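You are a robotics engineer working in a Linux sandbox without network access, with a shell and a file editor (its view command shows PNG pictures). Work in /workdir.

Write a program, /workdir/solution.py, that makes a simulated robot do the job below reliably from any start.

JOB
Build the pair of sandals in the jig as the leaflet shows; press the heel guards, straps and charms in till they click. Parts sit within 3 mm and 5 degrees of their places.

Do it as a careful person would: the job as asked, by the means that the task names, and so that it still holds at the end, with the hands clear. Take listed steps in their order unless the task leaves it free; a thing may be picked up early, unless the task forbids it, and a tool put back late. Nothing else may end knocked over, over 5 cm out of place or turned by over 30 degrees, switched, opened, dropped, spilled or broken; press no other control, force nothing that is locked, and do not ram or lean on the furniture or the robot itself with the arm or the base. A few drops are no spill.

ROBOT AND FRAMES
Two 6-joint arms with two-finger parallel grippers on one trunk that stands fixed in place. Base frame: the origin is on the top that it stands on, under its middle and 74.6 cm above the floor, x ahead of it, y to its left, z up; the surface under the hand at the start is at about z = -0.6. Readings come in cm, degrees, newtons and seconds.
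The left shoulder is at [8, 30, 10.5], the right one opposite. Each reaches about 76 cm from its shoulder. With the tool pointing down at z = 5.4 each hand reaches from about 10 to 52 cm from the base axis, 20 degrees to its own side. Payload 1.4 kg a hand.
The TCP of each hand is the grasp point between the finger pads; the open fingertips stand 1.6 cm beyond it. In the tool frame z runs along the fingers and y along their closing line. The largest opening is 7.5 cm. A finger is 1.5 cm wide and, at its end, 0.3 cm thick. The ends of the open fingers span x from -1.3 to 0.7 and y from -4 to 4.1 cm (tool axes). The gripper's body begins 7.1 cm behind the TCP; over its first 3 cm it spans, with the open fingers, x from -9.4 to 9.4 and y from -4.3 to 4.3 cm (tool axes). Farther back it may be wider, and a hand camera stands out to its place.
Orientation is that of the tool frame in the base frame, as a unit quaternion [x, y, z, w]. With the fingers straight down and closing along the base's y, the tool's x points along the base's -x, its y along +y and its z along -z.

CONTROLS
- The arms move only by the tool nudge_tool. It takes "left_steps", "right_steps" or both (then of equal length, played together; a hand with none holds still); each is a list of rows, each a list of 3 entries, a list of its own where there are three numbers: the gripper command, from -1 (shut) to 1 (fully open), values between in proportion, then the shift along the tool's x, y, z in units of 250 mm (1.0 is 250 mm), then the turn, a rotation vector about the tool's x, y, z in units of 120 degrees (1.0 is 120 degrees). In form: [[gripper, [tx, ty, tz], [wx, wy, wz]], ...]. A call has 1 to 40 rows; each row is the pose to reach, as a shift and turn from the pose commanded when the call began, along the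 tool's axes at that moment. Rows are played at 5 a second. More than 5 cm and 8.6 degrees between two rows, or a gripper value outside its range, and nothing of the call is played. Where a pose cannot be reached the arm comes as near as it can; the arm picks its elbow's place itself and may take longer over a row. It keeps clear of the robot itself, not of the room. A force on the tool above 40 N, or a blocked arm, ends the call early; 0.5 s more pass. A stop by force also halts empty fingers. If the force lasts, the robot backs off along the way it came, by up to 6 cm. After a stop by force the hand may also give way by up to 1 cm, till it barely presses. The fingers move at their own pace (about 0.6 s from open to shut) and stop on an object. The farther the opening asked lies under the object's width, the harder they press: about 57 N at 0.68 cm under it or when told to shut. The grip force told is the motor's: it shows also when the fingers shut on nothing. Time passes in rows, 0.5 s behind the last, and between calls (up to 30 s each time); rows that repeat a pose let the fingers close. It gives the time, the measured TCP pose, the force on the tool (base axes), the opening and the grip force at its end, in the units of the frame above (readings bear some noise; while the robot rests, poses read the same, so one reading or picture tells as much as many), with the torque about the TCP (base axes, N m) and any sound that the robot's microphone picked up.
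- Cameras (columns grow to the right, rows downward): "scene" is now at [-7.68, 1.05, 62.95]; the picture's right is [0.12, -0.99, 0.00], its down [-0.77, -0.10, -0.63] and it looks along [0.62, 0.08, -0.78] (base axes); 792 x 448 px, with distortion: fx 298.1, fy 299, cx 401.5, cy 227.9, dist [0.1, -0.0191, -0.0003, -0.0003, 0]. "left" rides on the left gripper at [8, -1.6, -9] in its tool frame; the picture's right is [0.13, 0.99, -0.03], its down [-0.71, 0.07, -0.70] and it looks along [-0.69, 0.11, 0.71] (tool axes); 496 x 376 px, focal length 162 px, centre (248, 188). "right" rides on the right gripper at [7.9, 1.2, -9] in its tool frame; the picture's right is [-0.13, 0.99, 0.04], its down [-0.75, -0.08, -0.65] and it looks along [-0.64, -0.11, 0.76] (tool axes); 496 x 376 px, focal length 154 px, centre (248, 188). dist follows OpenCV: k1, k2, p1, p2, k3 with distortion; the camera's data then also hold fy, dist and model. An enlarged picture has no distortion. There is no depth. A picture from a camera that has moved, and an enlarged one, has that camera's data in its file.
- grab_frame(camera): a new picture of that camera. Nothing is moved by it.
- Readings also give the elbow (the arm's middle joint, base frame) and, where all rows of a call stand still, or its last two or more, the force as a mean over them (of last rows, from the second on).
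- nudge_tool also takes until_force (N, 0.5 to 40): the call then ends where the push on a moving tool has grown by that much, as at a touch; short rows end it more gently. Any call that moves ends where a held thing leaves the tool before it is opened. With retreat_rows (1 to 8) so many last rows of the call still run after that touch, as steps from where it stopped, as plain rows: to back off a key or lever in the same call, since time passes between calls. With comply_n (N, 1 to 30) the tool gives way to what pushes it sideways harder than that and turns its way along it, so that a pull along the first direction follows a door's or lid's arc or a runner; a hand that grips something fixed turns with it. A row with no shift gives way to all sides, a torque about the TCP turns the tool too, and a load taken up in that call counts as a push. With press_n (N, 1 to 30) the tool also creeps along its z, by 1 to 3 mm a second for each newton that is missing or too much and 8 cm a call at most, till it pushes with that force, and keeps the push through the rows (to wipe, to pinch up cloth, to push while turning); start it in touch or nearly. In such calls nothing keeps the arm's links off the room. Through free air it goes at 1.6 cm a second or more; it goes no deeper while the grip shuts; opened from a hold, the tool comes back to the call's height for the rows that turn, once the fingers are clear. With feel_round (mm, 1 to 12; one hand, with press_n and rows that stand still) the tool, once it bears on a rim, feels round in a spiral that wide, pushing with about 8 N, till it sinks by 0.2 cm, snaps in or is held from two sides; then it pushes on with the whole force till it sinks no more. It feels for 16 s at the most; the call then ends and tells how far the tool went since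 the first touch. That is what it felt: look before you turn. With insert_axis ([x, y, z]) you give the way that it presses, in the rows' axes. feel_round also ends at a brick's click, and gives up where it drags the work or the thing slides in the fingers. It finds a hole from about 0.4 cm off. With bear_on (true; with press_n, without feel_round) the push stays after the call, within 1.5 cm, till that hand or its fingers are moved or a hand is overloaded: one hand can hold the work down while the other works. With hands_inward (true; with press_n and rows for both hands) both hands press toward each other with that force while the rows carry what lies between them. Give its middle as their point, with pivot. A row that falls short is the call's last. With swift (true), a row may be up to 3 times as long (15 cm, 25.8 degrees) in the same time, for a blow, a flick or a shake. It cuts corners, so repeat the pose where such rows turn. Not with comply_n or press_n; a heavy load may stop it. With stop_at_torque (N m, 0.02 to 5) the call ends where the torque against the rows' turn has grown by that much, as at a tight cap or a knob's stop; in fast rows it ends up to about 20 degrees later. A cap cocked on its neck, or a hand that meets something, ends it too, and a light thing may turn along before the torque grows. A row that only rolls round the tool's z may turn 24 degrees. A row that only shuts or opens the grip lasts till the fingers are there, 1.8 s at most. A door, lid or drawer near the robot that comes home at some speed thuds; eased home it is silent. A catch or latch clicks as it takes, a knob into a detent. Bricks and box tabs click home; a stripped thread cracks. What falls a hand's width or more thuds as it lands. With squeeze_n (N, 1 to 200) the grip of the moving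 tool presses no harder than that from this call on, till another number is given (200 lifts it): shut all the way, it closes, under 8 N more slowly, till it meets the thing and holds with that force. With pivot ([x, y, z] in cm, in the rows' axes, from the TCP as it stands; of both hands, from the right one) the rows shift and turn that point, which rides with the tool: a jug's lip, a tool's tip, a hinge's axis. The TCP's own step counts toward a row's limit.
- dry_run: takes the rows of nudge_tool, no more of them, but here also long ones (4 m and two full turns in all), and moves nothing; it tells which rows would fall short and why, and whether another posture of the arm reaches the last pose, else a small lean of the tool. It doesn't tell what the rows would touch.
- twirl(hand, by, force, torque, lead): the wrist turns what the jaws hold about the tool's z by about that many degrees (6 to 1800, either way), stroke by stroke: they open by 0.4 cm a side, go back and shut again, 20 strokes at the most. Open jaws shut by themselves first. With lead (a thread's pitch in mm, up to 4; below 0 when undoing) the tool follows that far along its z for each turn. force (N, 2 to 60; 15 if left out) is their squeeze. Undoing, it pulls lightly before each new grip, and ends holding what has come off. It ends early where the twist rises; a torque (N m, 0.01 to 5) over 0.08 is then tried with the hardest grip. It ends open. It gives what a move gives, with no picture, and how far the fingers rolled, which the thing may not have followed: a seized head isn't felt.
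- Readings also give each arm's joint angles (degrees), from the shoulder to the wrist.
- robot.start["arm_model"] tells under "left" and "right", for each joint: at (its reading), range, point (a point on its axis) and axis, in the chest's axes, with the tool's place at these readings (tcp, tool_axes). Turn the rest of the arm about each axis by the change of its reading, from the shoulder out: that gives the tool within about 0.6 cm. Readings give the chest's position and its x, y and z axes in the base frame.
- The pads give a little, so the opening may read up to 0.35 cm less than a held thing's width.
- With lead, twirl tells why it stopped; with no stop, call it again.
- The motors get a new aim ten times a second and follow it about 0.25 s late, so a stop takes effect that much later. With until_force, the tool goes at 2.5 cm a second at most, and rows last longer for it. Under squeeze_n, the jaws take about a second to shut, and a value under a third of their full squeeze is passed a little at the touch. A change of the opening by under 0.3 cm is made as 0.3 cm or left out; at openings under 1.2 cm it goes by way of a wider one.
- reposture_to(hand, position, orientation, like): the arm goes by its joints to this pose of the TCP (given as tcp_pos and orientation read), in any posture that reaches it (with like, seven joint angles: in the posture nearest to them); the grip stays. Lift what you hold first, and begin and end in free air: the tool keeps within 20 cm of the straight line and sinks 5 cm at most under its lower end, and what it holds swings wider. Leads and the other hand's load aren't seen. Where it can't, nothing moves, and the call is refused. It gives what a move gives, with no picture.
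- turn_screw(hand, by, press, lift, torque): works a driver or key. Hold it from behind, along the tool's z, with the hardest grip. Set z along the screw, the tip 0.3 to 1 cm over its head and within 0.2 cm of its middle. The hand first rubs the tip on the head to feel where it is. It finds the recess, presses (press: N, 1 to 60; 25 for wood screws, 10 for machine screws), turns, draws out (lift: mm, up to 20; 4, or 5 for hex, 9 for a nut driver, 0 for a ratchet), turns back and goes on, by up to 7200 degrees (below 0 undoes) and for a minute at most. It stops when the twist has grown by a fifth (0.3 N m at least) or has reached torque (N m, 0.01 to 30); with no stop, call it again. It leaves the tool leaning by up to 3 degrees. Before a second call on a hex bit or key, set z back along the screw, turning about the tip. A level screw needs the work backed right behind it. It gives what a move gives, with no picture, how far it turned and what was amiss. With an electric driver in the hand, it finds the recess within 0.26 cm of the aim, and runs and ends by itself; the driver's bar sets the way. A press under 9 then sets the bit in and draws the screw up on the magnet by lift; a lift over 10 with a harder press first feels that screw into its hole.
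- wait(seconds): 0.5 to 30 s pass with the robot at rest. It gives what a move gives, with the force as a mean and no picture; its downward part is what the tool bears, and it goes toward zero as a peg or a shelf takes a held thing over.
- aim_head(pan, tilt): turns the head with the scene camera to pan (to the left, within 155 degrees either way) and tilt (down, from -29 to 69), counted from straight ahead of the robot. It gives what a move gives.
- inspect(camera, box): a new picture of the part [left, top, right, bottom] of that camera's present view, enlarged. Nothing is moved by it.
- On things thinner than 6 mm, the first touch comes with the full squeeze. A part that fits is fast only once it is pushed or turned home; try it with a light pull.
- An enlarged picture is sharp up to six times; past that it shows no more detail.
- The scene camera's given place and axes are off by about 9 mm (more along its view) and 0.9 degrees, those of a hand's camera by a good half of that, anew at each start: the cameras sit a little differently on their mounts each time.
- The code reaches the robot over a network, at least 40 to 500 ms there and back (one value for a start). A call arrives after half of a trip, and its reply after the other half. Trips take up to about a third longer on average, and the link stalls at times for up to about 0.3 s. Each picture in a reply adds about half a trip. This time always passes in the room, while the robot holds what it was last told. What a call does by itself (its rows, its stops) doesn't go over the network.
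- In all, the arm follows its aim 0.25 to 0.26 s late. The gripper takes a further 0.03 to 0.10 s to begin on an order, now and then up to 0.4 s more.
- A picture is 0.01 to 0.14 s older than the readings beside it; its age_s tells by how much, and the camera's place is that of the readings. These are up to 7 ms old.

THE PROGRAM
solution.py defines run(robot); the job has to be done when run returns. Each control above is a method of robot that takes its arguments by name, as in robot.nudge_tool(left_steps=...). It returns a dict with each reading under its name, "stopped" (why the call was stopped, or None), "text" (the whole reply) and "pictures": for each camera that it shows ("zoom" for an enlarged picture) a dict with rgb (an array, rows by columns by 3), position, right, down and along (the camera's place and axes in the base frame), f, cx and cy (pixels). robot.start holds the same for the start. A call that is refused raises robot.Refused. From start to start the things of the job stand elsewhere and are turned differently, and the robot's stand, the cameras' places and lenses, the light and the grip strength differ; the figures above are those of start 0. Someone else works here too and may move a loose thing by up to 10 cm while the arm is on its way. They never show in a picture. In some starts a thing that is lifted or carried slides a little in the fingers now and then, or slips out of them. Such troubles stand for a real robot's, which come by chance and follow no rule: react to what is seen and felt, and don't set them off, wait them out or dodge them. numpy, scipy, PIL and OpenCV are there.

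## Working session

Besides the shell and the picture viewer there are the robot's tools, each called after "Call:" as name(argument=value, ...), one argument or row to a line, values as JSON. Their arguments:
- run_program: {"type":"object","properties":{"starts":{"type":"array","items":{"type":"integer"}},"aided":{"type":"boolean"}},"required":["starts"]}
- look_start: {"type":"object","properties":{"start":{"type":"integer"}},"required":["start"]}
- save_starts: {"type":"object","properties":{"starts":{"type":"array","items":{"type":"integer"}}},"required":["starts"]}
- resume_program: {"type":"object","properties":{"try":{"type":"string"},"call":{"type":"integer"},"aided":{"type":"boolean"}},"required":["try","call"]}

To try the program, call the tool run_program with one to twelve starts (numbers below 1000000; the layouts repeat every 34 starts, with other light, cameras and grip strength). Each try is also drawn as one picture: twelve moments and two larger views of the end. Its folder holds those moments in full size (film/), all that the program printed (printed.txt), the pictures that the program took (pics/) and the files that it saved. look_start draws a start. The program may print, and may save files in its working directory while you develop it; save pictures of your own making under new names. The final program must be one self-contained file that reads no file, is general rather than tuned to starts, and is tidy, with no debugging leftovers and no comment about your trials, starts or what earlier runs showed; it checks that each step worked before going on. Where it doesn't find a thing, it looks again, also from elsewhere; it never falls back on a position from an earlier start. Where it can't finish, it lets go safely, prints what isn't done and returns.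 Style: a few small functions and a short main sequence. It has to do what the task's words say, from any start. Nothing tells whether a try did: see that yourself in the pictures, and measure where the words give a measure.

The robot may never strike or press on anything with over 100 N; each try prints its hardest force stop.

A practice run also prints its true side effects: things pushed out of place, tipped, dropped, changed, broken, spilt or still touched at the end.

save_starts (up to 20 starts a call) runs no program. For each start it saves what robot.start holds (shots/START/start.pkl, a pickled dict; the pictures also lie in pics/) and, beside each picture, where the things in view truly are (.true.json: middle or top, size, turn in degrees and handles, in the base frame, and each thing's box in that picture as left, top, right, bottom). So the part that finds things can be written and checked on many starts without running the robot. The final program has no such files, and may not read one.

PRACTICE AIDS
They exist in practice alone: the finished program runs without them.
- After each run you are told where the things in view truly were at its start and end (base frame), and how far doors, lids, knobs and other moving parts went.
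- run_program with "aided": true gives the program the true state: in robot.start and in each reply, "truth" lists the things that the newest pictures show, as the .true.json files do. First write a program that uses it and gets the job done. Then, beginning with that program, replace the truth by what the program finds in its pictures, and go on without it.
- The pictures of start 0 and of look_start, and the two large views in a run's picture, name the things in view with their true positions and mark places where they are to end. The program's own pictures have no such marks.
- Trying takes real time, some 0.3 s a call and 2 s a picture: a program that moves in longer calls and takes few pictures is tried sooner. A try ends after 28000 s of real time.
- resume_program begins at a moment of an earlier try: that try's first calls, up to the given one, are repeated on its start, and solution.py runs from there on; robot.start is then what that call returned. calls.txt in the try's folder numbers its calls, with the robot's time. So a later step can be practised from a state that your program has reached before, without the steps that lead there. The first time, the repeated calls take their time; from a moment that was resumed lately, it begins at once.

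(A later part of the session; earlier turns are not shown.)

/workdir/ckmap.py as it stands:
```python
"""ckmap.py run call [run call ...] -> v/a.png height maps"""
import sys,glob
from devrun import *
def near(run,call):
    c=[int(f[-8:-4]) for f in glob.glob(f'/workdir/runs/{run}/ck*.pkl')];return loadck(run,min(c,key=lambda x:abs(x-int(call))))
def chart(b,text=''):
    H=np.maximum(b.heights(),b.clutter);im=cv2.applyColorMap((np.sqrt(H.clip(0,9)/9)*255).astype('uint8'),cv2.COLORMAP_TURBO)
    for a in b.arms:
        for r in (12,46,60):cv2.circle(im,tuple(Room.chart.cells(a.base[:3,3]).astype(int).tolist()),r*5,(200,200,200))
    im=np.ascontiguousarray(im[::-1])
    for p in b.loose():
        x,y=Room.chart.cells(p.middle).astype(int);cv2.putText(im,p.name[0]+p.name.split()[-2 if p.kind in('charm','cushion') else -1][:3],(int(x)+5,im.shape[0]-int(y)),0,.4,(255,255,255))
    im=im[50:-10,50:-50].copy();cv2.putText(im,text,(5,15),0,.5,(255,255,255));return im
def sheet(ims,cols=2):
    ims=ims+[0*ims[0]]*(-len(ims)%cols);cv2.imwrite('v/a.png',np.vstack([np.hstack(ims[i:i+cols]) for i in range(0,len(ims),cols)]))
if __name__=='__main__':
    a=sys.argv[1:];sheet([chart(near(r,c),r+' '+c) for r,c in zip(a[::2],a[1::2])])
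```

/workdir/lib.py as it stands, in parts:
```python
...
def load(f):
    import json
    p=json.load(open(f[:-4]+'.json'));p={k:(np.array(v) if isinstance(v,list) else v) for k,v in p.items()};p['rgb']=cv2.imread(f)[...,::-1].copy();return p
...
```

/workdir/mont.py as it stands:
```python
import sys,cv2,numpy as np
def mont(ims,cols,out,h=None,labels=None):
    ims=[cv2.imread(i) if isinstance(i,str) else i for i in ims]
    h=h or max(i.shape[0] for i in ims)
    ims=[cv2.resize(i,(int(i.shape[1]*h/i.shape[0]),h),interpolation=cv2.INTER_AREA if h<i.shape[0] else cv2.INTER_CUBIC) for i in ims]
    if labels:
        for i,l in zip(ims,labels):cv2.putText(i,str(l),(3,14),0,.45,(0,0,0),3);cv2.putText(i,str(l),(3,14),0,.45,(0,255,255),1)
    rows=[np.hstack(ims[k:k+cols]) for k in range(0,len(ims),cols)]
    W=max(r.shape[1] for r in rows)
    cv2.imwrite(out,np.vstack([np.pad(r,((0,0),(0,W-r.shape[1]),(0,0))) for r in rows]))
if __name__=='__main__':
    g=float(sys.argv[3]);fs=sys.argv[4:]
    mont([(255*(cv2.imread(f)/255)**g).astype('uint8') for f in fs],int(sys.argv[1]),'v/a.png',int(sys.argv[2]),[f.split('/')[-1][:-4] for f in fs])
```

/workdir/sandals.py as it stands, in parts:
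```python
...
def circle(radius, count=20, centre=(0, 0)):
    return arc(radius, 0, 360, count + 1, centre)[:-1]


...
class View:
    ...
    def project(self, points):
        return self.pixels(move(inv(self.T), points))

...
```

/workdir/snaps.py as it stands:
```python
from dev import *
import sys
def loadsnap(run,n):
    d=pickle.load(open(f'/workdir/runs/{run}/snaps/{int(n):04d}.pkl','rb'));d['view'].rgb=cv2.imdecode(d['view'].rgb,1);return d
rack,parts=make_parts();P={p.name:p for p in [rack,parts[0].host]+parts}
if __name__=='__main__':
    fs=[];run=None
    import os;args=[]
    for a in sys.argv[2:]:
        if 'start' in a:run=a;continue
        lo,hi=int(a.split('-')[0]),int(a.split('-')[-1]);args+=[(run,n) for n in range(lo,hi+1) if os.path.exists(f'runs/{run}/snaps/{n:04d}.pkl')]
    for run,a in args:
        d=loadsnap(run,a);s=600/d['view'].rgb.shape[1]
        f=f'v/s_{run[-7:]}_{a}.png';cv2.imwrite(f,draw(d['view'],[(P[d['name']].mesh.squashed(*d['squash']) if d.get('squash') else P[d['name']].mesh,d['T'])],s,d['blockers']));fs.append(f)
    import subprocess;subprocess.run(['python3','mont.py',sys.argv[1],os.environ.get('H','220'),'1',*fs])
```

```bash
cd /workdir; W=130 ./L 058_start317 "SLANT\|look_over\|refit\|travelled\|felt\| put \|gripped" | awk '$1>280&&$1<560' | head -60; echo; W=130 ./L 058_start327 "SLANT\|look_over\|refit\|travelled\|felt\| put \|gripped\|rec left sole" | awk '$1>120&&$1<380'
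```

```text
295 rec left sole 1.1 [-.06 -.11 -.12 .47 .14 .] tilt .49 low -.15 
308 TROUBLE left sole the left sole does not sit in the hand as it should
309 TEXT stopped in row 5 (left hand): the held thing left the tool; the commanded pose is now the measured one
309 STOP stopped in row 5 (left hand): the held thing left the tool; the commanded pose is now the measured one [-62.21 42.31 60.1
320 rec right sole -.15 [1.89 2.3 -1.28 -.36 .05 1.82] tilt .36 low -1.33 
322 rec left sole -.15 [2.13 2.21 -.69 .3 -.51 6.32] tilt .59 low -.75 
324 rec right sole .08 [1.1 .11 1.99 -.26 -1.21 -178.97] tilt .79 low 1.88 
324 TROUBLE left sole the left sole is not where it was seen
330 rec right sole .75 [-.1 -.35 -.36 4.94 4.03 .29] tilt 1.72 low -1.27 
332 rec right sole .79 [-.4 .42 -.24 .46 .35 -.09] tilt .42 low .02 
334 rec right sole .68 [-.15 -.18 -.38 -.11 -.92 .6] tilt .92 low -.07 
334 TROUBLE left sole the left sole is not where it was seen
341 rec left sole .9 [-.06 .16 -.09 .05 -.17 -.87] tilt .68 low -.15 
345 rec left sole .82 [.14 .07 -.2 .44 -.56 -.31] tilt .72 low -.3 
345 aside right sole left 7.64 None [-36.27 -26.07] tilt .92 .0 tool .92 .0 pad [-1.07 2.12] w 6.56 7.5
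352 rec right sole .44 [-.2 -1.11 .08 .73 1.32 -.54] tilt .74 low -.03 
352 TROUBLE left sole the right sole has moved
355 rec right sole .96 [-.11 -.03 .04 1.85 .08 .56] tilt 1.85 low -.13 
359 rec right sole .71 [.01 .44 -.46 -2.02 -1.22 .26] tilt 3.02 low -.82 
365 rec left sole .82 [.05 -.04 -.18 .34 -.54 -.58] tilt .64 low -.28 
365 aside right sole left 13.68 None [-36.93 -26.41] tilt 3.02 .0 tool 3.97 6.0 pad [-3.59 2.59] w 6.19 6.79
372 rec right sole .55 [-.2 .06 -.07 .07 2.17 -1.56] tilt 2.08 low -.84 
372 TROUBLE left sole the right sole has moved
375 rec left sole .96 [-.06 . -.07 -.48 .34 .4] tilt .59 low -.15 
380 rec left sole .48 [.34 -.99 .23 1.95 2.14 .63] tilt .16 low -.26 
384 rec right sole .77 [-.01 .05 -.28 1.16 5.8 -1.08] tilt 3.8 low -1.05 
384 aside green diamond right 11.52 None [45.82 7.13] tilt .0 .0 tool .0 .0 pad [.07 1.43] w 1.37 2.47
405 rec left sole .97 [.05 -.01 -.1 -.7 -.15 -.1] tilt .72 low -.16 
405 aside right round left 8.33 None [-34.54 -27.33] tilt .0 .0 tool .0 .0 pad [.07 1.57] w 2.97 4.07
427 rec left sole .79 [.01 .07 -.2 .42 -.46 -.07] tilt .63 low -.29 
427 aside red heart left 14.14 None [22.14 -22.06] tilt 90.0 46.72 tool .0 43.28 pad [.52 1.22] w 1.64 2.74
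447 rec left sole .96 [-.1 -.07 -.07 -.42 .21 .16] tilt .47 low -.13 
449 rec left round 1.0 [.04 -.02 .06 -1.23 -1.36 .61] tilt 1.01 low .02 
449 aside left round left 8.24 None [12.81 -18.49] tilt .0 .0 tool .0 .0 pad [.07 1.57] w 2.97 4.07
469 rec left sole .95 [.01 .01 -.06 -.58 .44 -.08] tilt .73 low -.16 
471 rec left round 1.0 [.11 -.07 .07 -1.02 -.6 73.5] tilt 1.1 low .05 
471 aside left round left 8.04 None [13.46 -18.28] tilt .0 .0 tool .0 .0 pad [.07 1.57] w 2.97 4.07
495 rec left sole .83 [.1 .02 -.2 .38 -.44 -.19] tilt .58 low -.29 
499 rec left round 1.03 [-.07 -.01 .08 -.46 -.87 .76] tilt .99 low .05 
499 aside left round left 8.1 None [13.81 -18.34] tilt .0 .0 tool .0 .0 pad [.07 1.57] w 2.97 4.07
520 rec left sole .97 [-.11 -.01 -.08 -.4 .21 .4] tilt .45 low -.14 
522 rec left round 1.02 [.08 -.06 .04 1.41 -.16 -167.41] tilt .97 low .02 
522 aside left round left 8.3 None [12.84 -19.1] tilt .0 .0 tool .0 .0 pad [.07 1.57] w 2.97 4.07
542 rec left sole .95 [.04 -.01 -.07 -.66 .2 -.16] tilt .69 low -.15 
545 rec left round 1.04 [.04 -.22 -.05 -.28 .76 -.94] tilt .81 low -.07 
545 aside left round left 7.88 None [10.98 -21.53] tilt .0 .0 tool .0 .0 pad [.07 1.57] w 2.97 4.07

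123 rec red heart .89 [.56 .64 -.05 .89 .66 -179.2] tilt 90.05 low -.12 
125 rec purple flower .87 [-.13 -.05 .1 .86 .52 .59] tilt 1.05 low -.09 
125 == left sole real 244 cpu 34
128 rec left sole 1.16 [.36 .55 -.28 .38 -.33 -.21] tilt .42 low -.04 
128 aside purple flower right 12.93 None [50.34 -7.93] tilt .0 .0 tool 30.0 30.0 pad [.13 1.28] w 1.53 2.63
152 rec left sole 1.19 [-.04 -. -.07 .44 .12 -.08] tilt .46 low -.11 
155 rec orange guard .74 [-.17 -.17 .23 -2.17 .03 -.25] tilt 89.95 low .01 
155 aside orange guard right 17.48 None [20.08 2.94] tilt 89.95 90.0 tool 25.35 18.35 pad [-1.58 2.35] w 3.56 4.66
164 TEXT stopped in row 2 (right hand): the held thing left the tool; the commanded pose is now the measured one
164 STOP stopped in row 2 (right hand): the held thing left the tool; the commanded pose is now the measured one [24.13 48.12 60.9
177 rec left sole .95 [.03 -.07 -.02 .48 .7 -.14] tilt .85 low -.13 
177 aside orange strap left 13.38 None [11.12 -19.23] tilt .0 .0 tool 36.0 36.0 pad [-.53 .44] w 5.84 6.94
201 rec left sole .91 [-.11 .04 -.11 .24 .07 .3] tilt .24 low -.13 
201 shove green diamond right [-9.55 24.34 .7] [-. -8.8 .] 54.0 side .81 axis .0
216 rec green diamond .09 [1.88 -.08 -.1 5.28 -5.08 -57.15] tilt 172.43 low -.07 
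217 rec green diamond .8 [-1.07 .29 -.65 -75.02 50.6 1.6] tilt 89.82 low -.41 
221 rec left sole 1.15 [.13 -.06 -.03 .53 -.32 -.58] tilt .62 low -.09 
221 shove green diamond right [-10.79 22.96 .69] [1.37 -5.12 .] 44.73 side .66 axis .66
237 rec green diamond .33 [-1.82 2.26 .54 -55.48 -112.59 106.13] tilt 19.91 low .59 
238 rec green diamond .8 [-.5 -.21 -.49 -28.39 31.47 -27.62] tilt 48.89 low -.35 
242 rec left sole .97 [.02 -.01 -.02 .48 .8 .18] tilt .93 low -.15 
242 shove green diamond right [-10.79 22.04 .57] [-. -6.1 .] 52.18 side .75 axis .34
259 rec green diamond .78 [-.49 2.8 -.31 -.34 .19 -16.84] tilt 48.67 low -.38 
262 rec left sole .84 [-.01 -. -.06 .22 .07 .39] tilt .23 low -.08 
262 shove green diamond right [-11.3 20.57 .57] [.93 -3.48 .] 45.09 side .64 axis .07
276 rec green diamond .63 [-2.26 .99 .35 84.37 -6.41 131.3] tilt 112.69 low -.13 
280 rec left sole 1.16 [-.01 -.01 -.06 .45 -.36 -.57] tilt .57 low -.12 
284 rec right square .99 [.23 -.26 .2 -1.1 -1.67 -.66] tilt 1.42 low -.13 
284 aside right square left 7.95 None [-18.26 7.58] tilt .0 .0 tool .0 .0 pad [.07 1.57] w 2.97 4.07
305 rec left sole .94 [-.12 .08 -.02 .8 .69 .32] tilt 1.06 low -.15 
309 rec right square 1.0 [-.14 -.03 -.06 -.62 -1.39 -179.17] tilt .97 low -.09 
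309 aside right square left 8.16 None [-18.29 6.56] tilt .0 .0 tool .0 .0 pad [.07 1.57] w 3.37 4.47
328 rec left sole .91 [.06 -.07 -.11 .26 .07 .22] tilt .27 low -.13 
332 rec right square 1.0 [-.15 -.12 -.04 -.69 -1.48 -179.45] tilt 1.04 low -.07 
332 aside right square left 8.01 None [-17.46 6.65] tilt .0 .0 tool .0 .0 pad [.07 1.57] w 2.97 4.07
351 rec left sole 1.19 [-.02 -.02 -.11 .36 -.34 -.53] tilt .5 low -.17 
355 rec right square 1.03 [-.11 -.14 -.01 -1.97 -.44 1.37] tilt 2.02 low -.07 
355 aside right square left 8.95 None [-14.82 4.04] tilt .0 .0 tool .0 .0 pad [.07 1.57] w 2.97 4.07
374 rec left sole .92 [. .05 .01 .78 .78 .3] tilt 1.1 low -.13 
374 TROUBLE left sole no hand gets at the green diamond
376 rec left sole .84 [.03 -.06 -.05 .27 .04 .37] tilt .27 low -.07 
376 TROUBLE left sole no hand gets at the green diamond
378 rec left sole 1.17 [.01 .01 -.05 .39 -.39 -.58] tilt .55 low -.11 
378 TROUBLE left sole no hand gets at the green diamond
```

```bash
cd /workdir; export OPENBLAS_NUM_THREADS=1; W=170 ./L 058_start317 "SLANT\|look_over\|travelled" | awk '$1>=295&&$1<=316'; python3 ckmap.py 058_start317 292 058_start317 470; cp v/a.png v/b.png; H=220 python3 snaps.py 6 058_start317 295 300-310 330 345 352 384; python3 -c "
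import cv2,numpy as np
a,b=cv2.imread('v/a.png'),cv2.imread('v/b.png');w=b.shape[1];a=cv2.resize(a,(w,int(a.shape[0]*w/a.shape[1])));cv2.imwrite('v/a.png',np.vstack([b,a]))"; cat > stack.py <<'E'
import cv2,numpy as np
a,b=cv2.imread('v/a.png'),cv2.imread('v/b.png');w=b.shape[1];a=cv2.resize(a,(w,int(a.shape[0]*w/a.shape[1])));cv2.imwrite('v/a.png',np.vstack([b,a]))
E
```

```text
295 rec left sole 1.1 [-.06 -.11 -.12 .47 .14 .] tilt .49 low -.15 
300 refit left sole .75 [. .14 .07 -.05 -.35 -.05]
301 felt inf
305 gripped left sole width 5.77 of 6.56 force 8.6 [-.03 -.02 .11 .01 .15 -.]
307 refit left sole .25 [-.16 -.07 -.11 -1.65 6.92 -4.1]
308 refit left sole .33 [.64 .32 -.68 -19.14 40.01 .47]
308 TROUBLE left sole the left sole does not sit in the hand as it should
308 put left sole None .77 lean .0 grasp off [. . . -. -. .]
309 TEXT stopped in row 5 (left hand): the held thing left the tool; the commanded pose is now the measured one
309 STOP stopped in row 5 (left hand): the held thing left the tool; the commanded pose is now the measured one [-62.21 42.31 60.11 41.71 6.51 5.7] [2.75 15.06 94.74 41.0
311 put left sole None .77 lean .0 grasp off [. . . -. -. .]
314 refit left sole .13 [-.07 .05 .37 -4.89 .73 -3.46]
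315 refit left sole .18 [.07 1.48 -.68 -41.87 .4 -1.99]
```

View /workdir/v/a.png

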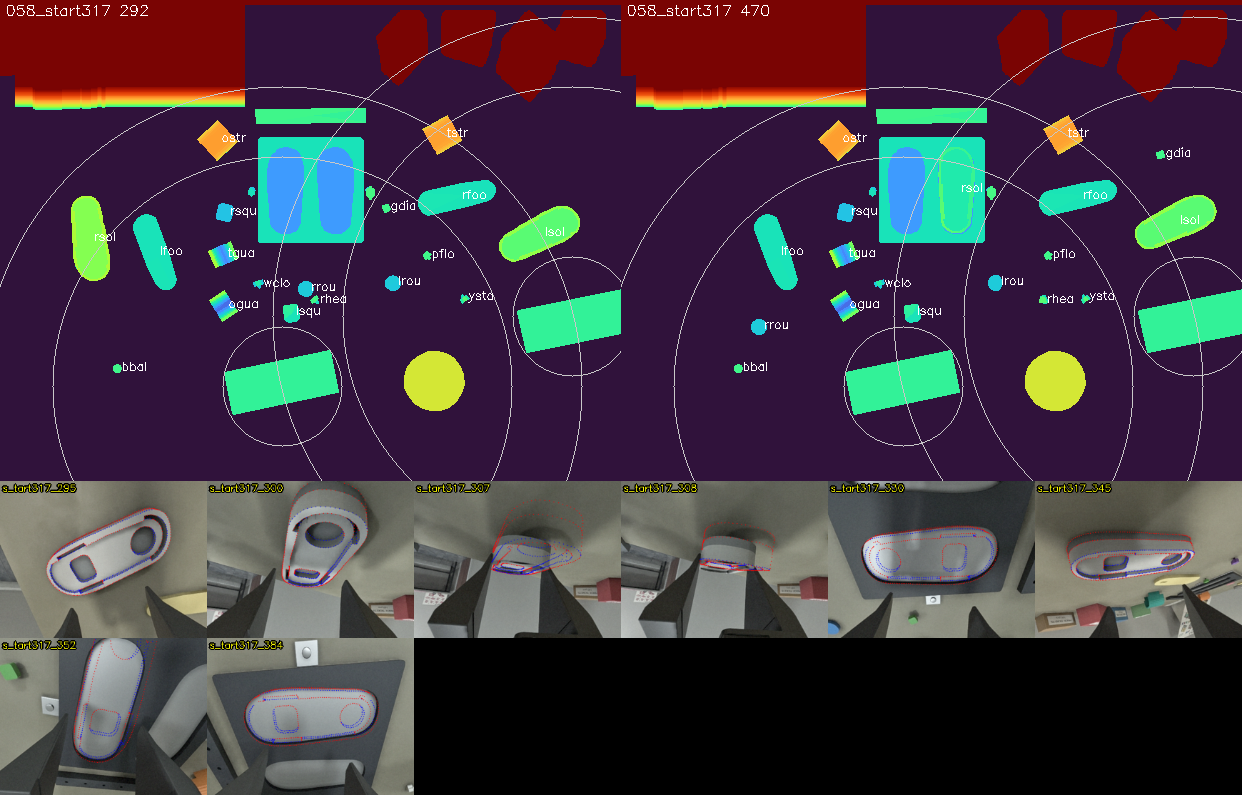

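```bash
cd /workdir; export OPENBLAS_NUM_THREADS=1; ls shots | head -40 | tr '\n' ' '; grep -l leaflet shots/*/pics/*.true.json shots/*/*.true.json 2>/dev/null | head; cat src/3_vision.py | sed -n '95,220p'
```

```text
0 1 10 11 12 13 14 15 16 17 18 19 2 20 21 22 23 24 25 26 27 28 29 3 30 31 32 33 34 35 4 5 6 68 69 7 8 9     change = colours[:, 2:] - colours[:, :-2]
    contrast = np.sqrt((change.mean(2) ** 2 + 3 * change.var(2)) / (colours[:, 1:-1].mean(2) + 15))
    a, b, c = contrast[:, :-2], contrast[:, 1:-1], contrast[:, 2:]
    peak = (b > a) & (b >= c)
    offsets = steps[2:-2] + scale * peak * (c - a) / np.maximum(2 * (2 * b - a - c), 1e-6)
    return offsets, peak * b * b / (b * b + .08 + .3 / scale ** 2)


def match_edges(mesh, T, view, found, offsets, strengths, width):
    """For each sample: how its pixel follows the pose, the miss to its likeliest edge, and that edge's worth."""
    points = move(T, mesh.points[found.index])
    seen = move(inv(view.T), points)
    pixels, normals = view.pixels(seen), found.normals
    misses = offsets - ((pixels - found.pixels) * normals).sum(1)[:, None]
    worths = strengths * np.exp(-.5 * (misses / width) ** 2)
    best = np.arange(len(points)), worths.argmax(1)
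    slope = np.c_[normals * view.focal, -(normals * (pixels - view.centre)).sum(1)] / seen[:, 2:] @ view.T[:3, :3].T
    slopes = np.c_[slope, np.radians(np.cross(points - T[:3, 3], slope))]
    return np.c_[slopes, misses[best], worths[best], found.weight]


def fit(mesh, guess, views, spread, blockers=None, scales=(4, 2, 1, 1), axes=np.eye(3), start=None):
    """The pose near the guess at which the shape's edges lie on those in the views, and the share that do."""
    T = guess if start is None else start
    prior = np.kron(np.eye(2), axes.T) / np.array(spread)[:, None]
    prior = prior.T @ prior
    for scale in scales:
        scans = [(view, edges(mesh, T, view, blockers)) for view in views]
        scans = [(view, found, *scan(view, found, scale)) for view, found in scans if len(found.index) > 5]
        if not scans:
            return T, 0.
        for width in scale * np.array([3, 2.2, 1.6, 1.2, .9, .7]):
            rows = np.vstack([match_edges(mesh, T, *s, width) for s in scans])
            slopes, (miss, worth, weight) = rows[:, :6], rows[:, 6:].T
            trusted = slopes.T * weight * worth / (worth + .15) / (4 * width * width)
            T = nudged(T, np.linalg.solve(prior + trusted @ slopes, trusted @ miss - prior @ gap(guess, T)))
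    return T, weight @ worth / weight.sum()


def support(mesh, T, view, blockers, scale):
    """The length of a shape's edges that the view shows, less some of that which it should show but does not."""
    found = edges(mesh, T, view, blockers)
    if not len(found.index):
        return 0.
    *_, worth, weight = match_edges(mesh, T, view, found, *scan(view, found, scale), 1.2 * scale).T
    return mesh.step * weight @ (worth - .4)


def edge_field(image):
    """Each pixel's edge strength (0 to 1) and the doubled angle of its gradient, as a complex number."""
    image = image.astype('f')
    grey = image.mean(2, keepdims=True)
    image = grey + 1.7 * (image - grey)
    slope = (cv2.Sobel(image, -1, 1, 0) + 1j * cv2.Sobel(image, -1, 0, 1)) / 4
    field = (slope * slope).mean(2) / (grey[..., 0] + 15)
    return field / (abs(field) + 1)


# Hue (degrees), its tolerance and the range of saturation, after white balance
COLOURS = {'blue': (-153, 20, .3, 9), 'pink': (-15, 16, .25, .8), 'cream': (53, 14, .27, .62), 'orange': (32, 13, .5, 9),
           'teal': (178, 18, .3, 9), 'yellow': (53, 12, .58, 9), 'green': (105, 28, .3, 9), 'red': (4, 19, .5, 9),
           'purple': (-88, 25, .22, 9), 'white': (0, 999, -1, .09), 'dark': (0, 999, -1, .25)}


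def chroma(balanced):
    """Colour as a complex number: its angle is the hue, its length the saturation."""
    red, green, blue = np.moveaxis(np.log(balanced + .03), -1, 0)
    return red - (green + blue) / 2 + .866j * (green - blue)


def tint(balanced, colour):
    """How much each pixel looks like this colour, from 0 to 1."""
    hue, tolerance, least, most = COLOURS[colour]
    c = chroma(balanced)
    off = np.degrees(np.angle(c * np.exp(-1j * np.radians(hue)).astype('F')))
    inside = np.minimum(abs(c) - least, most - abs(c)) / .1 + .5
    level = balanced.max(-1)
    bright = {'white': level - .45, 'dark': np.minimum(.62 - level, 9 * level)}.get(colour, level - .08) / .15
    return (np.exp(-(off / tolerance) ** 4) * inside.clip(0, 1) * bright.clip(0, 1)).astype('f')


def evidence(image, white, colour, border):
    """Maps of how well an outline (16 directions) or a crease (8) would lie on each pixel."""
    image = cv2.GaussianBlur(image.astype('f'), (0, 0), .6)
    field, shade = edge_field(image), tint(image / white.astype('f'), colour)
    ways = np.exp(2j * np.pi * np.arange(16) / 16).astype('F')
    creases = [abs(field) * ((field / (abs(field) + 1e-6) / way ** 2).real.clip(0, 1)) ** 2 for way in ways[:8]]
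    outlines = []
    for k, way in enumerate(ways):
        inside, outside = (ndimage.shift(shade, (step * way.imag, step * way.real), order=1) for step in (1.8, -1.8))
        outlines.append(creases[k % 8] + np.maximum(inside * (1 - outside), .6 * (colour == 'white') * creases[k % 8]) - .6)
    maps = [cv2.GaussianBlur(m.astype('f'), (0, 0), .8) for m in outlines + [.6 * (c - .2) for c in creases]]
    return np.pad(maps, ((0, 0), (border, border), (border, border)))


def search(mesh, poses, view, reach, colour, blockers=None, detail=50):
    """Slides each pose across the view, by up to `reach` cm, to where it matches best: scores and poses."""
    depth = move(inv(view.T), move(poses[0], mesh.middle))[2]
    scale = min(1., detail * depth / (mesh.size * view.focal[0]))
    per_cm = scale * view.focal[0] / depth
    r = int(reach * per_cm) + 1
    small = cv2.resize(view.rgb, None, fx=scale, fy=scale, interpolation=cv2.INTER_AREA)
    windows = np.lib.stride_tricks.sliding_window_view(evidence(small, view.white, colour, r + 1), (2 * r + 1,) * 2, (1, 2))
    scores, slid = [], []
    for T in poses:
        found = edges(mesh, T, view, blockers)
        x, y = ((found.pixels + .5) * scale + .5).round().astype(int).T
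        way = np.round(np.arctan2(*found.normals.T[::-1]) * 8 / np.pi).astype(int)
        rays = np.c_[(found.pixels + 2 * found.normals / scale - view.centre) / view.focal, np.ones(len(x))]
        rim = found.outline & ~hidden(999 * rays, move(inv(view.T) @ T, mesh.tri))
        total = np.tensordot(found.weight.astype('f'), windows[np.where(rim, way % 16, 16 + way % 8), y, x], 1)
        dy, dx = np.unravel_index(total.argmax(), total.shape)
        scores.append(total.max() * mesh.step / (3 * mesh.size))
        slid.append(pose(view.T[:3, :2] @ (dx - r, dy - r) / per_cm) @ T)
    return np.array(scores), np.array(slid)


def best_pose(part, poses, view, reach, spread, tries=4, blockers=None):
    """The best fit among the poses that match best when slid across the view: its score, pose and share of edges."""
    scores, slid = search(part.mesh, poses, view, reach, part.colour, blockers)
    pixel = part.mesh.size * view.focal[0] / norm(slid[0, :3, 3] - view.T[:3, 3]) / 50
    scales = np.maximum(1, np.array([1.5, 1, .6, .3]) * pixel)
    fits = [fit(part.mesh, slid[i], [view], spread, blockers, scales) for i in np.argsort(-scores)[:tries]]
    fitted = np.array([T for T, _ in fits])
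    scores = (search(part.mesh, fitted, view, 0, part.colour, blockers)[0] + [share for _, share in fits]) / 2
    return scores.max(), *fits[scores.argmax()]
```

```bash
cd /workdir; export OPENBLAS_NUM_THREADS=1; ls runs/058_start327/film | head -20 | tr '\n' ' '; H=260 python3 snaps.py 5 058_start327 205-207 217 238 259 276 ; cp v/a.png v/c.png; python3 - <<'E'
import cv2,glob,pickle,numpy as np
from sandals import *
d=pickle.load(open(sorted(glob.glob('runs/058_start327/plan*.pkl'))[0],'rb'));v=d['view'];v.rgb=cv2.imdecode(v.rgb,1)
im=np.ascontiguousarray(v.rgb[...,::-1]);
for y in np.arange(16.5,30,1.5):
    p=v.project(np.array([-13,y,1.95*(y-16.5)]));cv2.circle(im,tuple(p.astype(int).tolist()),2,(0,0,255),-1)
c=v.project(np.array([-13,20,5.])).astype(int);print(c,im.shape)
a=im[max(0,c[1]-300):c[1]+150,c[0]-300:c[0]+300]
f=cv2.imread(sorted(glob.glob('runs/058_start327/film/*'))[-1]);f=cv2.resize(f,(int(f.shape[1]*450/f.shape[0]),450));a=np.pad(a,((450-a.shape[0],0),(0,0),(0,0)))
cv2.imwrite('v/b.png',np.hstack([a,f]))
E
python3 stack.py
```

```text
00_0s.png 01_52s.png 02_78s.png 03_127s.png 04_179s.png 05_237s.png 06_331s.png 07_413s.png 08_572s.png 09_804s.png 10_900s.png 11_1042s.png [1112  249] (1394, 2736, 3)
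```

View /workdir/v/a.png

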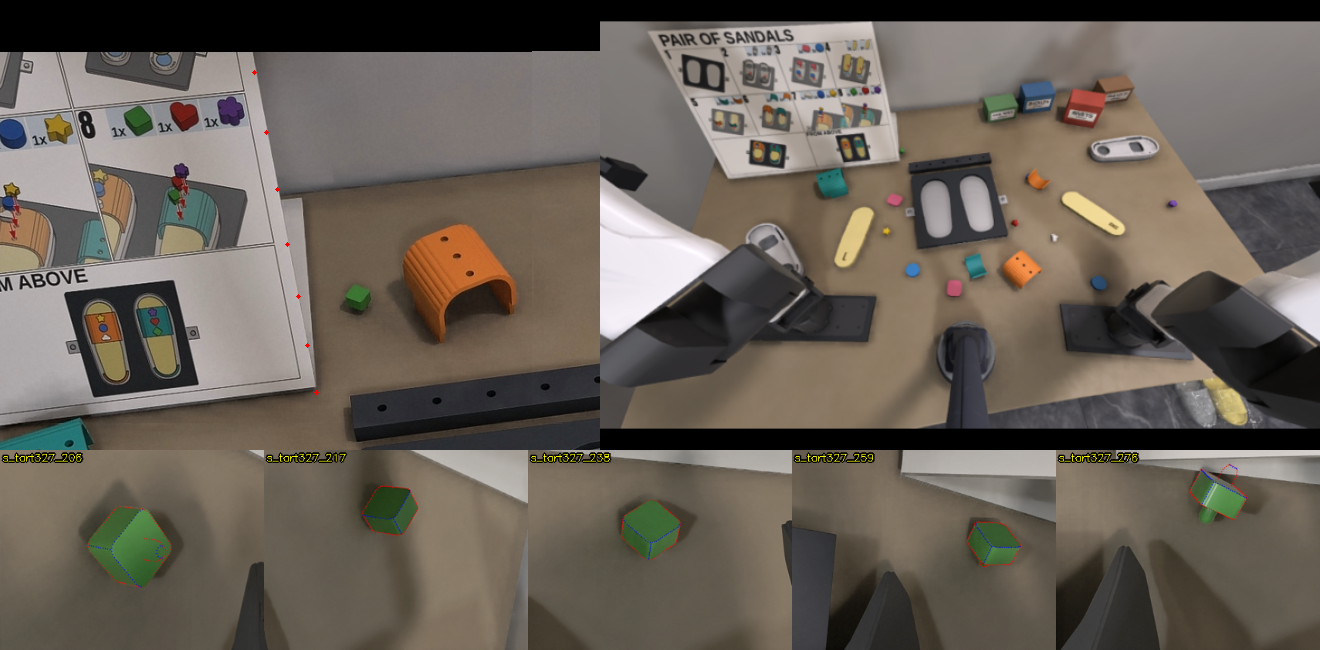

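```bash
cd /workdir; cat > t96.py <<'E'
import glob,re,sys,numpy as np
rows=[]
for r in sorted(sum((glob.glob('runs/%s_*'%p) for p in sys.argv[1:]),[])):
    cur=None
    for l in open(r+'/log.txt'):
        m=re.match(r'(\d+) \S+\s+(aside|direct) (.*?) (left|right) ([\d.]+) (\w+) \[.*?\] tilt (\S+) (\S+) tool (\S+) (\S+) pad \[(.*?)\] w (\S+) (\S+)',l)
        if m:
            cur=dict(run=r[5:8]+'_'+r[-3:],call=int(m[1]),how=m[2],name=m[3],cost=float(m[5]),tilt=float(m[7]),tool=float(m[9]),tool2=float(m[10]),pad=[float(x) for x in m[11].split()],w=float(m[12]),op=float(m[13]),out='ok',got=0);rows.append(cur)
        elif cur and 'gripped' in l and not cur['got']:cur['got']=float(l.split('width')[1].split()[0])
        elif cur and 'TROUBLE' in l:
            for a,b in(('missed','miss'),('does not sit','sit'),('left the tool','drop'),('get down','down'),('has moved','moved'),('go into','entry'),('short','short')):
                if a in l:cur['out']=b
            cur=None
        elif cur and (' == ' in l or 'misfit' in l):cur=None
from collections import Counter
for k in('sole','cushion','footbed','guard','strap','charm'):
    R=[x for x in rows if x['name'].endswith(k)]
    print(k,[(lo,dict(Counter(x['out'] for x in R if lo<=x['tool']<hi))) for lo,hi in((0,20),(20,35),(35,99))])
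for x in sorted(rows,key=lambda x:x['name'].split()[-1]):
    if x['out'] in('miss','sit'):print(x['run'],x['call'],x['out'],x['how'][0],x['name'].replace(' charm','').replace(' heel',''),'c%.0f t%.0f tool%.0f'%(x['cost'],x['tilt'],x['tool']),x['pad'],x['w'],x['got'])
E
python3 t96.py 056 057 058
```

```text
sole [(0, {'ok': 76, 'moved': 7}), (20, {'ok': 12, 'moved': 1}), (35, {'ok': 7, 'moved': 2, 'sit': 1})]
cushion [(0, {'ok': 146, 'moved': 4, 'short': 3, 'drop': 2}), (20, {'moved': 4, 'ok': 8, 'short': 4, 'sit': 1}), (35, {'ok': 7, 'short': 4, 'moved': 2})]
footbed [(0, {'ok': 77, 'drop': 4, 'moved': 1, 'short': 2}), (20, {'ok': 4, 'sit': 2, 'moved': 2}), (35, {'ok': 2, 'short': 1})]
guard [(0, {'ok': 162, 'short': 1, 'entry': 5, 'sit': 3, 'drop': 3}), (20, {'ok': 24, 'sit': 1}), (35, {'sit': 4, 'ok': 110, 'drop': 3, 'moved': 3, 'short': 1, 'down': 1})]
strap [(0, {'ok': 53, 'sit': 2, 'drop': 2}), (20, {'ok': 12}), (35, {'ok': 17, 'sit': 2, 'miss': 1})]
charm [(0, {'ok': 186, 'short': 6, 'moved': 11, 'miss': 6, 'drop': 3, 'sit': 2}), (20, {'ok': 65, 'short': 1, 'moved': 4, 'sit': 1, 'miss': 1, 'down': 1, 'drop': 1}), (35, {'ok': 66, 'miss': 5, 'moved': 10, 'drop': 1})]
056_249 245 miss a yellow star c22 t90 tool37 [0.63, 1.48] 1.65 0.0
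056_261 810 miss a white cloud c21 t89 tool35 [0.16, 1.4] 1.48 0.0
056_268 922 miss a white cloud c26 t90 tool42 [0.15, 1.47] 1.8 0.0
057_273 244 miss a white cloud c18 t90 tool0 [0.19, 1.23] 1.8 0.0
057_301 174 sit a purple flower c12 t0 tool24 [0.12, 1.42] 1.53 1.4
057_304 191 miss a yellow star c22 t0 tool45 [0.4, 1.47] 1.65 0.0
058_307 137 miss a white cloud c18 t90 tool0 [0.52, 1.28] 1.8 0.0
058_307 154 miss a white cloud c20 t90 tool0 [0.65, 1.28] 1.8 0.0
058_307 175 miss a white cloud c19 t90 tool12 [0.5, 1.26] 1.8 0.0
058_307 199 miss a white cloud c18 t90 tool0 [0.28, 1.28] 1.8 0.0
058_317 195 miss a yellow star c33 t0 tool33 [0.23, 1.49] 1.65 0.0
058_322 1246 miss a white cloud c33 t90 tool20 [0.52, 1.49] 1.76 0.0
058_322 1259 sit a white cloud c29 t90 tool18 [0.18, 1.22] 1.48 0.99
058_335 175 sit a red heart c19 t90 tool0 [0.07, 1.29] 1.4 1.29
058_338 213 miss a yellow star c19 t0 tool42 [0.47, 1.46] 1.6 0.0
057_281 474 sit a right square cushion c17 t0 tool30 [-0.43, 1.59] 3.34 2.88
057_273 575 sit a right footbed c19 t0 tool24 [4.54, -0.37] 5.12 4.42
058_307 582 sit a right footbed c20 t0 tool30 [4.67, -0.78] 5.12 4.4
056_239 567 sit a orange guard c13 t90 tool45 [0.01, 2.28] 4.89 4.6
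056_267 576 sit a orange guard c11 t90 tool45 [0.01, 2.28] 4.89 4.56
056_267 690 sit d teal guard c2 t0 tool0 [1.28, 1.4] 4.89 4.71
057_283 194 sit a teal guard c22 t90 tool41 [-0.14, 2.25] 4.83 4.6
057_283 628 sit d teal guard c3 t0 tool25 [1.72, 0.76] 4.89 4.61
058_310 586 sit a orange guard c10 t90 tool45 [0.01, 2.28] 4.89 4.25
058_314 676 sit a teal guard c22 t90 tool1 [0.07, 1.31] 4.89 4.56
058_322 735 sit d orange guard c4 t36 tool12 [1.81, 0.47] 4.89 4.87
058_317 295 sit d left sole c4 t0 tool36 [-0.38, 2.5] 6.56 5.77
056_256 975 sit d orange strap c1 t0 tool0 [0.07, 1.42] 5.6 3.86
056_261 718 sit d orange strap c1 t0 tool6 [0.01, 1.42] 5.6 3.48
057_305 284 sit a orange strap c14 t0 tool48 [1.11, 0.63] 6.13 3.23
058_314 221 sit a teal strap c26 t46 tool58 [1.23, 0.65] 5.84 3.3
058_339 300 miss a orange strap c16 t0 tool48 [1.72, -0.19] 6.13 0.0
```

```bash
cd /workdir; grep -h "STOP" runs/058_start322/log.txt | sed 's/stopped in row.*one//' | cut -c1-200; W=120 ./L 058_start322 "SLANT\|look_over\|travelled" | awk '$1>=585&&$1<=765' | grep -v "refit left sole\|push\|felt"; H=200 python3 snaps.py 6 058_start322 595-621 | tail -1
```

```text
470 1107s STOP None  [-26.62 -29.48 151.51  62.48 -17.07  68.91] [-26.59 -29.83 152.37  61.4  -17.74  69.72]
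481 1129s STOP None  [-15.93 -33.9  148.59  64.38  -6.17  74.11] [-17.33 -34.76 150.5   62.98  -6.76  79.54]
498 1163s STOP None  [-76.02  43.52  74.83  17.91  12.19  19.  ] [-76.12  43.39  74.99  17.3   11.81  18.85]
553 1308s STOP   [ 68.51   2.3  126.69  45.78  -4.11 -26.1 ] [ 68.45   2.38 126.34  46.17  -3.91 -25.77]
570 1346s STOP   [-27.52  -8.   146.88  -4.62 -16.89 -30.7 ] [-27.72  -8.11 147.02  -4.73 -17.08 -30.76]
778 1849s STOP   [  1.59  22.37 100.07  54.3   -3.01  39.71] [ 1.57 22.33 99.94 54.34 -3.07 39.75]
858 2032s STOP   [ -1.8   10.49 117.2   49.51 -29.29 -86.02] [ -1.61  10.52 117.08  49.36 -29.14 -85.82]
895 2116s STOP   [ 28.83  13.58 112.31  50.61  -3.03  94.8 ] [ 28.92  13.33 112.21  50.73  -3.08  94.69]
1038 2439s STOP   [-15.42  16.58 107.98  52.38  -0.81 -71.6 ] [-15.39  16.7  107.91  52.22  -0.95 -71.73]
1203 2849s STOP   [ -20.04   10.1   128.21   20.7    40.91 -111.09] [ -19.86   10.34  127.97   22.04   39.97 -110.49]
585 refit orange guard .9 [.15 .04 .16 .21 .17 -.49]
589 gripped orange guard width 4.76 of 4.89 force 1.0 [. . -.02 -.04 .01 -.]
591 refit orange guard .81 [-.03 .02 -.06 .28 .21 .72]
591 put orange guard left sole .01 lean .0 grasp off [.04 .01 -.02 -.09 .5 .93]
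594 refit orange guard .74 [.01 .03 -.06 -.24 -.1 .8]
602 refit orange guard .69 [-.01 -.27 .21 -10.28 .99 .59]
602 depth -.12 [-.08 -.33 .94 -10.24 1.15 .7]
605 refit orange guard .78 [-.01 -.06 .07 1.09 -.26 .89]
611 refit orange guard .71 [-.04 -.35 .09 -13.49 2.54 -1.3]
611 depth -.42 [-.19 -.35 1.1 -13.21 2.94 -1.19]
614 refit orange guard .78 [.01 . -. -.24 -.29 .57]
621 refit orange guard .61 [-.05 -.42 .28 -12.91 1.37 .27]
621 depth -.35 [-.21 -.62 1.07 -12.55 1.56 .39]
622 TROUBLE orange guard the orange guard does not go into the left sole
622 put orange guard None .98 lean .0 grasp off [. . . -. -. .]
625 refit orange guard .68 [-.02 -.05 .01 .03 .12 1.35]
628 == left footbed real 1164 cpu 78
632 refit left footbed .81 [.01 -.05 .02 3.27 -.13 .73]
632 misfit left footbed .08 .47 .7 clicked False
642 refit left footbed .81 [. -.04 .03 3.22 -.05 .68]
642 misfit left footbed .07 .48 .66 clicked False
653 refit left footbed .48 [-.03 . .29 2.16 4.66 -1.2]
654 rec left footbed .76 [.29 .09 . -3.16 .11 -.41] tilt .08 low 1.98 
654 misfit left footbed .3 .04 .25 clicked False
666 refit left footbed .74 [.06 -. .05 -.01 -1.67 .24]
666 TROUBLE left footbed the left footbed is not in its seat
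669 refit left footbed .8 [.03 -.03 -.03 -.05 -.98 .23]
669 misfit left footbed .03 .01 .23 clicked False
669 == orange guard real 1252 cpu 80
673 rec orange guard .84 [-.2 -.03 .23 .05 -.43 -10.23] tilt .43 low .21 
673 direct orange guard right 2.57 sole [-5. -5.63] tilt .0 .0 tool 15.0 15.0 pad [1.58 1.04] w 4.89 5.99
676 refit orange guard .87 [.06 -.09 .11 .81 -.54 .23]
681 gripped orange guard width 4.73 of 4.89 force 1.4 [-.01 .01 . .02 -.01 .05]
683 refit orange guard .76 [.05 .12 -.09 -. .09 .89]
683 put orange guard left sole .13 lean .0 grasp off [.11 .04 -.09 .24 .34 .8]
686 refit orange guard .78 [.01 .02 -.03 -.2 -.03 -.13]
692 refit orange guard .29 [.01 -.24 .17 -5.81 .03 1.1]
693 refit orange guard .82 [-.01 -1.69 -.29 -45.85 .82 -.49]
693 depth -.44 [-.16 -.73 1.03 -15.71 1.34 -.77]
696 refit orange guard .57 [. -.02 -.03 -1.04 .11 -.32]
697 refit orange guard .57 [.04 -.88 -.64 -30.59 -.07 -1.39]
704 refit orange guard .32 [.01 -.21 .1 -7.41 .74 -2.35]
705 refit orange guard .76 [.02 -1.75 -.05 -49.04 .23 .11]
705 depth -.68 [-.12 -.9 1.13 -19.02 1.26 .4]
708 refit orange guard .89 [.01 .06 .03 .61 .2 -.01]
718 refit orange guard .37 [.04 -.18 .16 5.13 -. .55]
719 refit orange guard .56 [.13 -.81 .28 -16.2 .36 -6.84]
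719 depth .03 [.06 -.17 1.29 13.75 -1.33 -5.05]
720 TROUBLE orange guard the orange guard does not go into the left sole
726 refit orange guard .3 [-.06 -.04 1.45 -.02 -1.52 3.5]
727 rec orange guard .52 [-1.84 -2.67 -.78 6.65 -8.04 -178.32] tilt 93.0 low 1.98 
727 == left footbed real 1373 cpu 84
731 refit left footbed .57 [.14 .04 .11 .09 .39 .79]
731 misfit left footbed .15 .13 .79 clicked False
731 == orange guard real 1380 cpu 85
734 refit orange guard .14 [-.06 .02 1.33 .39 4.1 1.2]
735 rec orange guard .39 [.18 .03 -.08 -.05 -2.03 -.37] tilt 36.69 low 1.78 
735 direct orange guard left 3.86 sole [-5. -5.63] tilt 36.48 .0 tool 11.81 35.0 pad [1.81 .47] w 4.89 5.99
739 refit orange guard .72 [.11 .14 .12 1.56 .04 1.38]
743 gripped orange guard width 4.87 of 4.89 force 9.5 [.02 -.1 -.01 -.11 .11 -.14]
746 refit orange guard .68 [.09 -.01 .03 .64 .3 1.02]
746 put orange guard left sole .73 lean .0 grasp off [-.01 .07 .02 .65 .04 1.18]
749 refit orange guard .55 [.03 -.04 -. -.9 -1.05 .6]
750 refit orange guard .53 [-. -1.15 -.48 -31.09 -.06 .07]
759 refit orange guard .45 [. -.04 -.01 -1.07 .1 -.68]
760 refit orange guard .45 [-.04 -1.09 -.09 -28.27 -1.2 7.24]
760 TROUBLE orange guard the orange guard does not sit in the hand as it should
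760 put orange guard None .83 lean .0 grasp off [. . . . -. .]
762 refit orange guard .7 [. -.02 .01 -.35 -.02 -.3]
765 == left footbed real 1451 cpu 88
```

View /workdir/v/a.png

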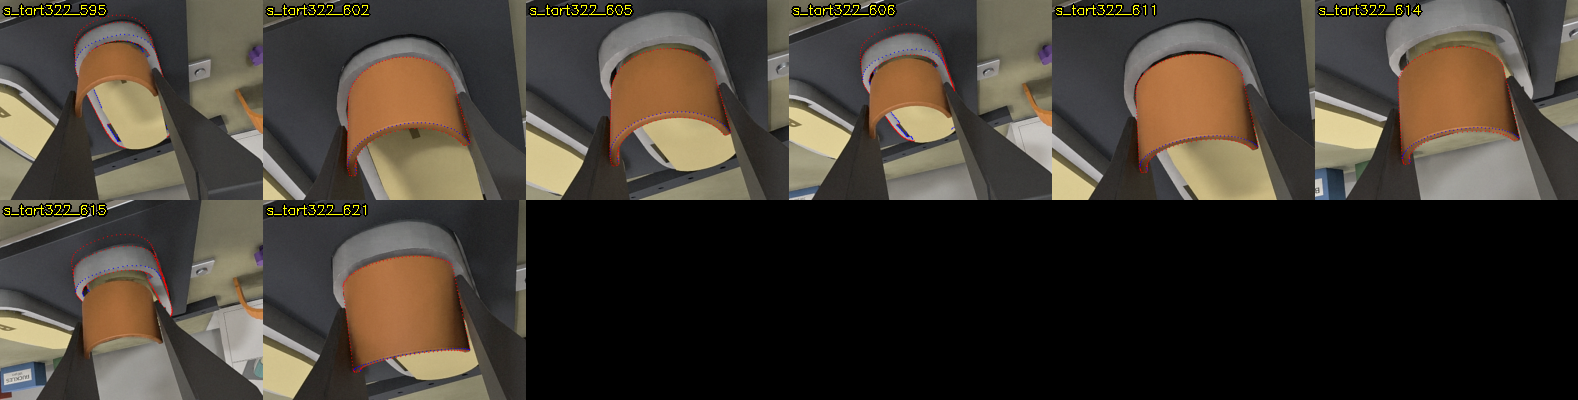

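```bash
cd /workdir; sed -n '/^class Part/,$p' src/2_parts.py; grep -n "POCKET_FLOOR\b.*=\|SOLE_HEIGHT.*=" src/2_parts.py | head -3; sed -n '/^def sole_mesh/,/^def /p' src/2_parts.py
```

```text
class Part:
    """A thing on the table. Its place is `seat` in the frame of its `host`, which it enters by `entry` cm."""

    def __init__(self, name, kind, mesh, colour, symmetry=folds(1), host=None, seat=None, entry=0., outlines=None):
        self.name, self.kind, self.mesh, self.colour, self.symmetry = name, kind, mesh, colour, symmetry
        self.host, self.seat, self.entry, self.outlines = host, seat, entry, outlines
        self.rests = stable_rests(mesh, symmetry) if kind in ('guard', 'strap', 'charm') else [np.array([0, 0, -1.])]
        self.rests += [np.array([0, -1., 0])] * (kind == 'rack')
        self.T, self.presses = None, 0
        self.last_places, self.wrong_places, self.hints, self.searches, self.sights, self.failed_holds = [], [], [], [], [], []
        self.placed = self.clicked = self.confirmed = self.seen_closely = self.carried = self.turned_over = False

    @property
    def middle(self):
        return move(self.T, self.mesh.middle)

    @property
    def seats(self):
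        """Its place as it may be turned there, all looking alike."""
        return self.host.T @ self.seat @ self.symmetry

    @property
    def outline(self):
        """The ground that it covers."""
        return cv2.convexHull(move(self.T, self.mesh.hull)[:, :2].astype('f'))[:, 0]

    def distance_to(self, points):
        """From the ground that it covers to the nearest of the points; below 0 for one inside."""
        outline = self.outline
        return -max(cv2.pointPolygonTest(outline, (float(p[0]), float(p[1])), True) for p in points)

    def may_be_at(self, point):
        """False where it was looked for in vain, and for a white part at the jig's bolts, which look much like it."""
        return all(norm((point - at)[:2]) > 1.5 for at in self.wrong_places + list(BOLTS) * (self.colour == 'white' and not self.carried))

    def follow_hint(self, least):
        """Supposes that it lies where something looked most like it."""
        score, spot = max((hint for hint in self.hints if self.may_be_at(hint[1])), key=lambda hint: hint[0], default=(0, None))
        if score > least and self.mesh.size < 5:
            self.T = self.poses_at(spot + (0, 0, .6), 360)[0]

    def lose(self):
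        (self.last_places if self.confirmed else self.wrong_places).append(self.middle * (1, 1, 0))
        self.last_places = self.last_places or self.wrong_places[:1]
        self.T, self.wrong_places, self.confirmed, self.seen_closely = None, self.wrong_places * (not self.confirmed), False, False

    def look_alike(self, T, like):
        """Of the poses that look the same as T, the one that is turned least from `like`."""
        return T @ self.symmetry[norm(angles(inv(like) @ T @ self.symmetry), axis=1).argmin()]

    def poses_at(self, point, step, rests=None):
        """All the ways it may lie with its middle at the point."""
        return pose(point) @ orientations(rests or self.rests, self.symmetry, step) @ pose(-self.mesh.middle)


def make_parts():
    """The rack, and the parts in the order of the leaflet."""
    jig = Part('jig', 'jig', JIG, 'dark')
    jig.T, jig.placed = np.eye(4), True
    feet = [('left', mirror, -5, 'orange', [('cloud', 'white', 1), ('ball', 'blue', 24), ('star', 'yellow', 5)]),
            ('right', np.array, 5, 'teal', [('diamond', 'green', 4), ('heart', 'red', 1), ('flower', 'purple', 5)])]
    either_end = np.array([np.eye(4), lift(GUARD_HEIGHT) @ turn('y', 180)])
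    either_face = np.array([np.eye(4), lift(CUSHION_HEIGHT) @ turn('y', 180)])
    parts = []
    for foot, flip, x, colour, charms in feet:
        sole = Part(foot + ' sole', 'sole', sole_mesh(flip), 'white', folds(1), jig, pose((x, 0, POCKET_FLOOR + SOLE_HEIGHT)), .6,
                    [flip(SOLE), flip(RECESS)])
        strap = Part(colour + ' strap', 'strap', strap_mesh(), colour, folds(1), sole, pose((0, 2.98, -1.24)), 1.24)
        parts += [sole, strap,
                  Part(colour + ' heel guard', 'guard', guard_mesh(), colour, either_end, sole, pose((0, -5.63, -1.26)), 1.26),
                  Part(foot + ' footbed', 'footbed', footbed_mesh(flip, LETTERS[foot]), 'cream', folds(1), sole, lift(-RECESS_DEPTH),
                       RECESS_DEPTH, [flip(BED)])]
        for name, outline, shade, count, at in ('round', ROUND, 'blue', 24, ROUND_AT), ('square', SQUARE, 'pink', 2, SQUARE_AT):
            parts.append(Part('%s %s cushion' % (foot, name), 'cushion', Mesh([prism(outline, 0, CUSHION_HEIGHT)], .12), shade,
                              (folds(count)[:, None] @ either_face).reshape(-1, 4, 4), sole, pose((*at, .05 - WELL_DEPTH)), .75))
        for y, (name, shade, count) in zip((-1.9, 0, 1.9), charms):
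            parts.append(Part('%s %s charm' % (shade, name), 'charm', charm_mesh(CHARMS[name]), shade, folds(count), strap,
                              pose((0, y, STRAP_HEIGHT)) @ turn('z', HEART_ALLOWANCE * (name == 'heart')), PEG))
    parts.sort(key=lambda part: ('sole', 'cushion', 'footbed', 'guard', 'strap', 'charm').index(part.kind))
    return Part('rack', 'rack', rack_mesh(), 'dark', folds(2)), parts
5:JIG_TOP, POCKET_FLOOR, SOLE_HEIGHT = .98, .37, 2.09
def sole_mesh(flip):
    def shown(points):
        on_floor = [cv2.pointPolygonTest(flip(BED).astype('f'), point[:2], True) > -.2 for point in points]
        return (abs(points[:, 2] + WELL_DEPTH + .001) > 1e-4) & (on_floor | (abs(points[:, 2] + RECESS_DEPTH) > 1e-4))
    wells = [cavity(o, -WELL_DEPTH, -RECESS_DEPTH) for o in (circle(1.555, 20, ROUND_AT), rounded(3.49, 3.12, .86) + SQUARE_AT)]
    slots = [cavity(grow(o, -.002), -WELL_DEPTH - .001, -RECESS_DEPTH) for o in (STRAP_SLOT, mirror(STRAP_SLOT), GUARD_SLOT)]
    layers = [prism(flip(SOLE), -WELL_DEPTH, 0), prism(flip(SOLE), -SOLE_HEIGHT, -WELL_DEPTH - .001)]
    return Mesh([*layers, cavity(flip(RECESS), -RECESS_DEPTH, 0), *wells, *slots], .25, shown, [ring(flip(RECESS), -RECESS_DEPTH)])


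def footbed_mesh(flip, letter):
```

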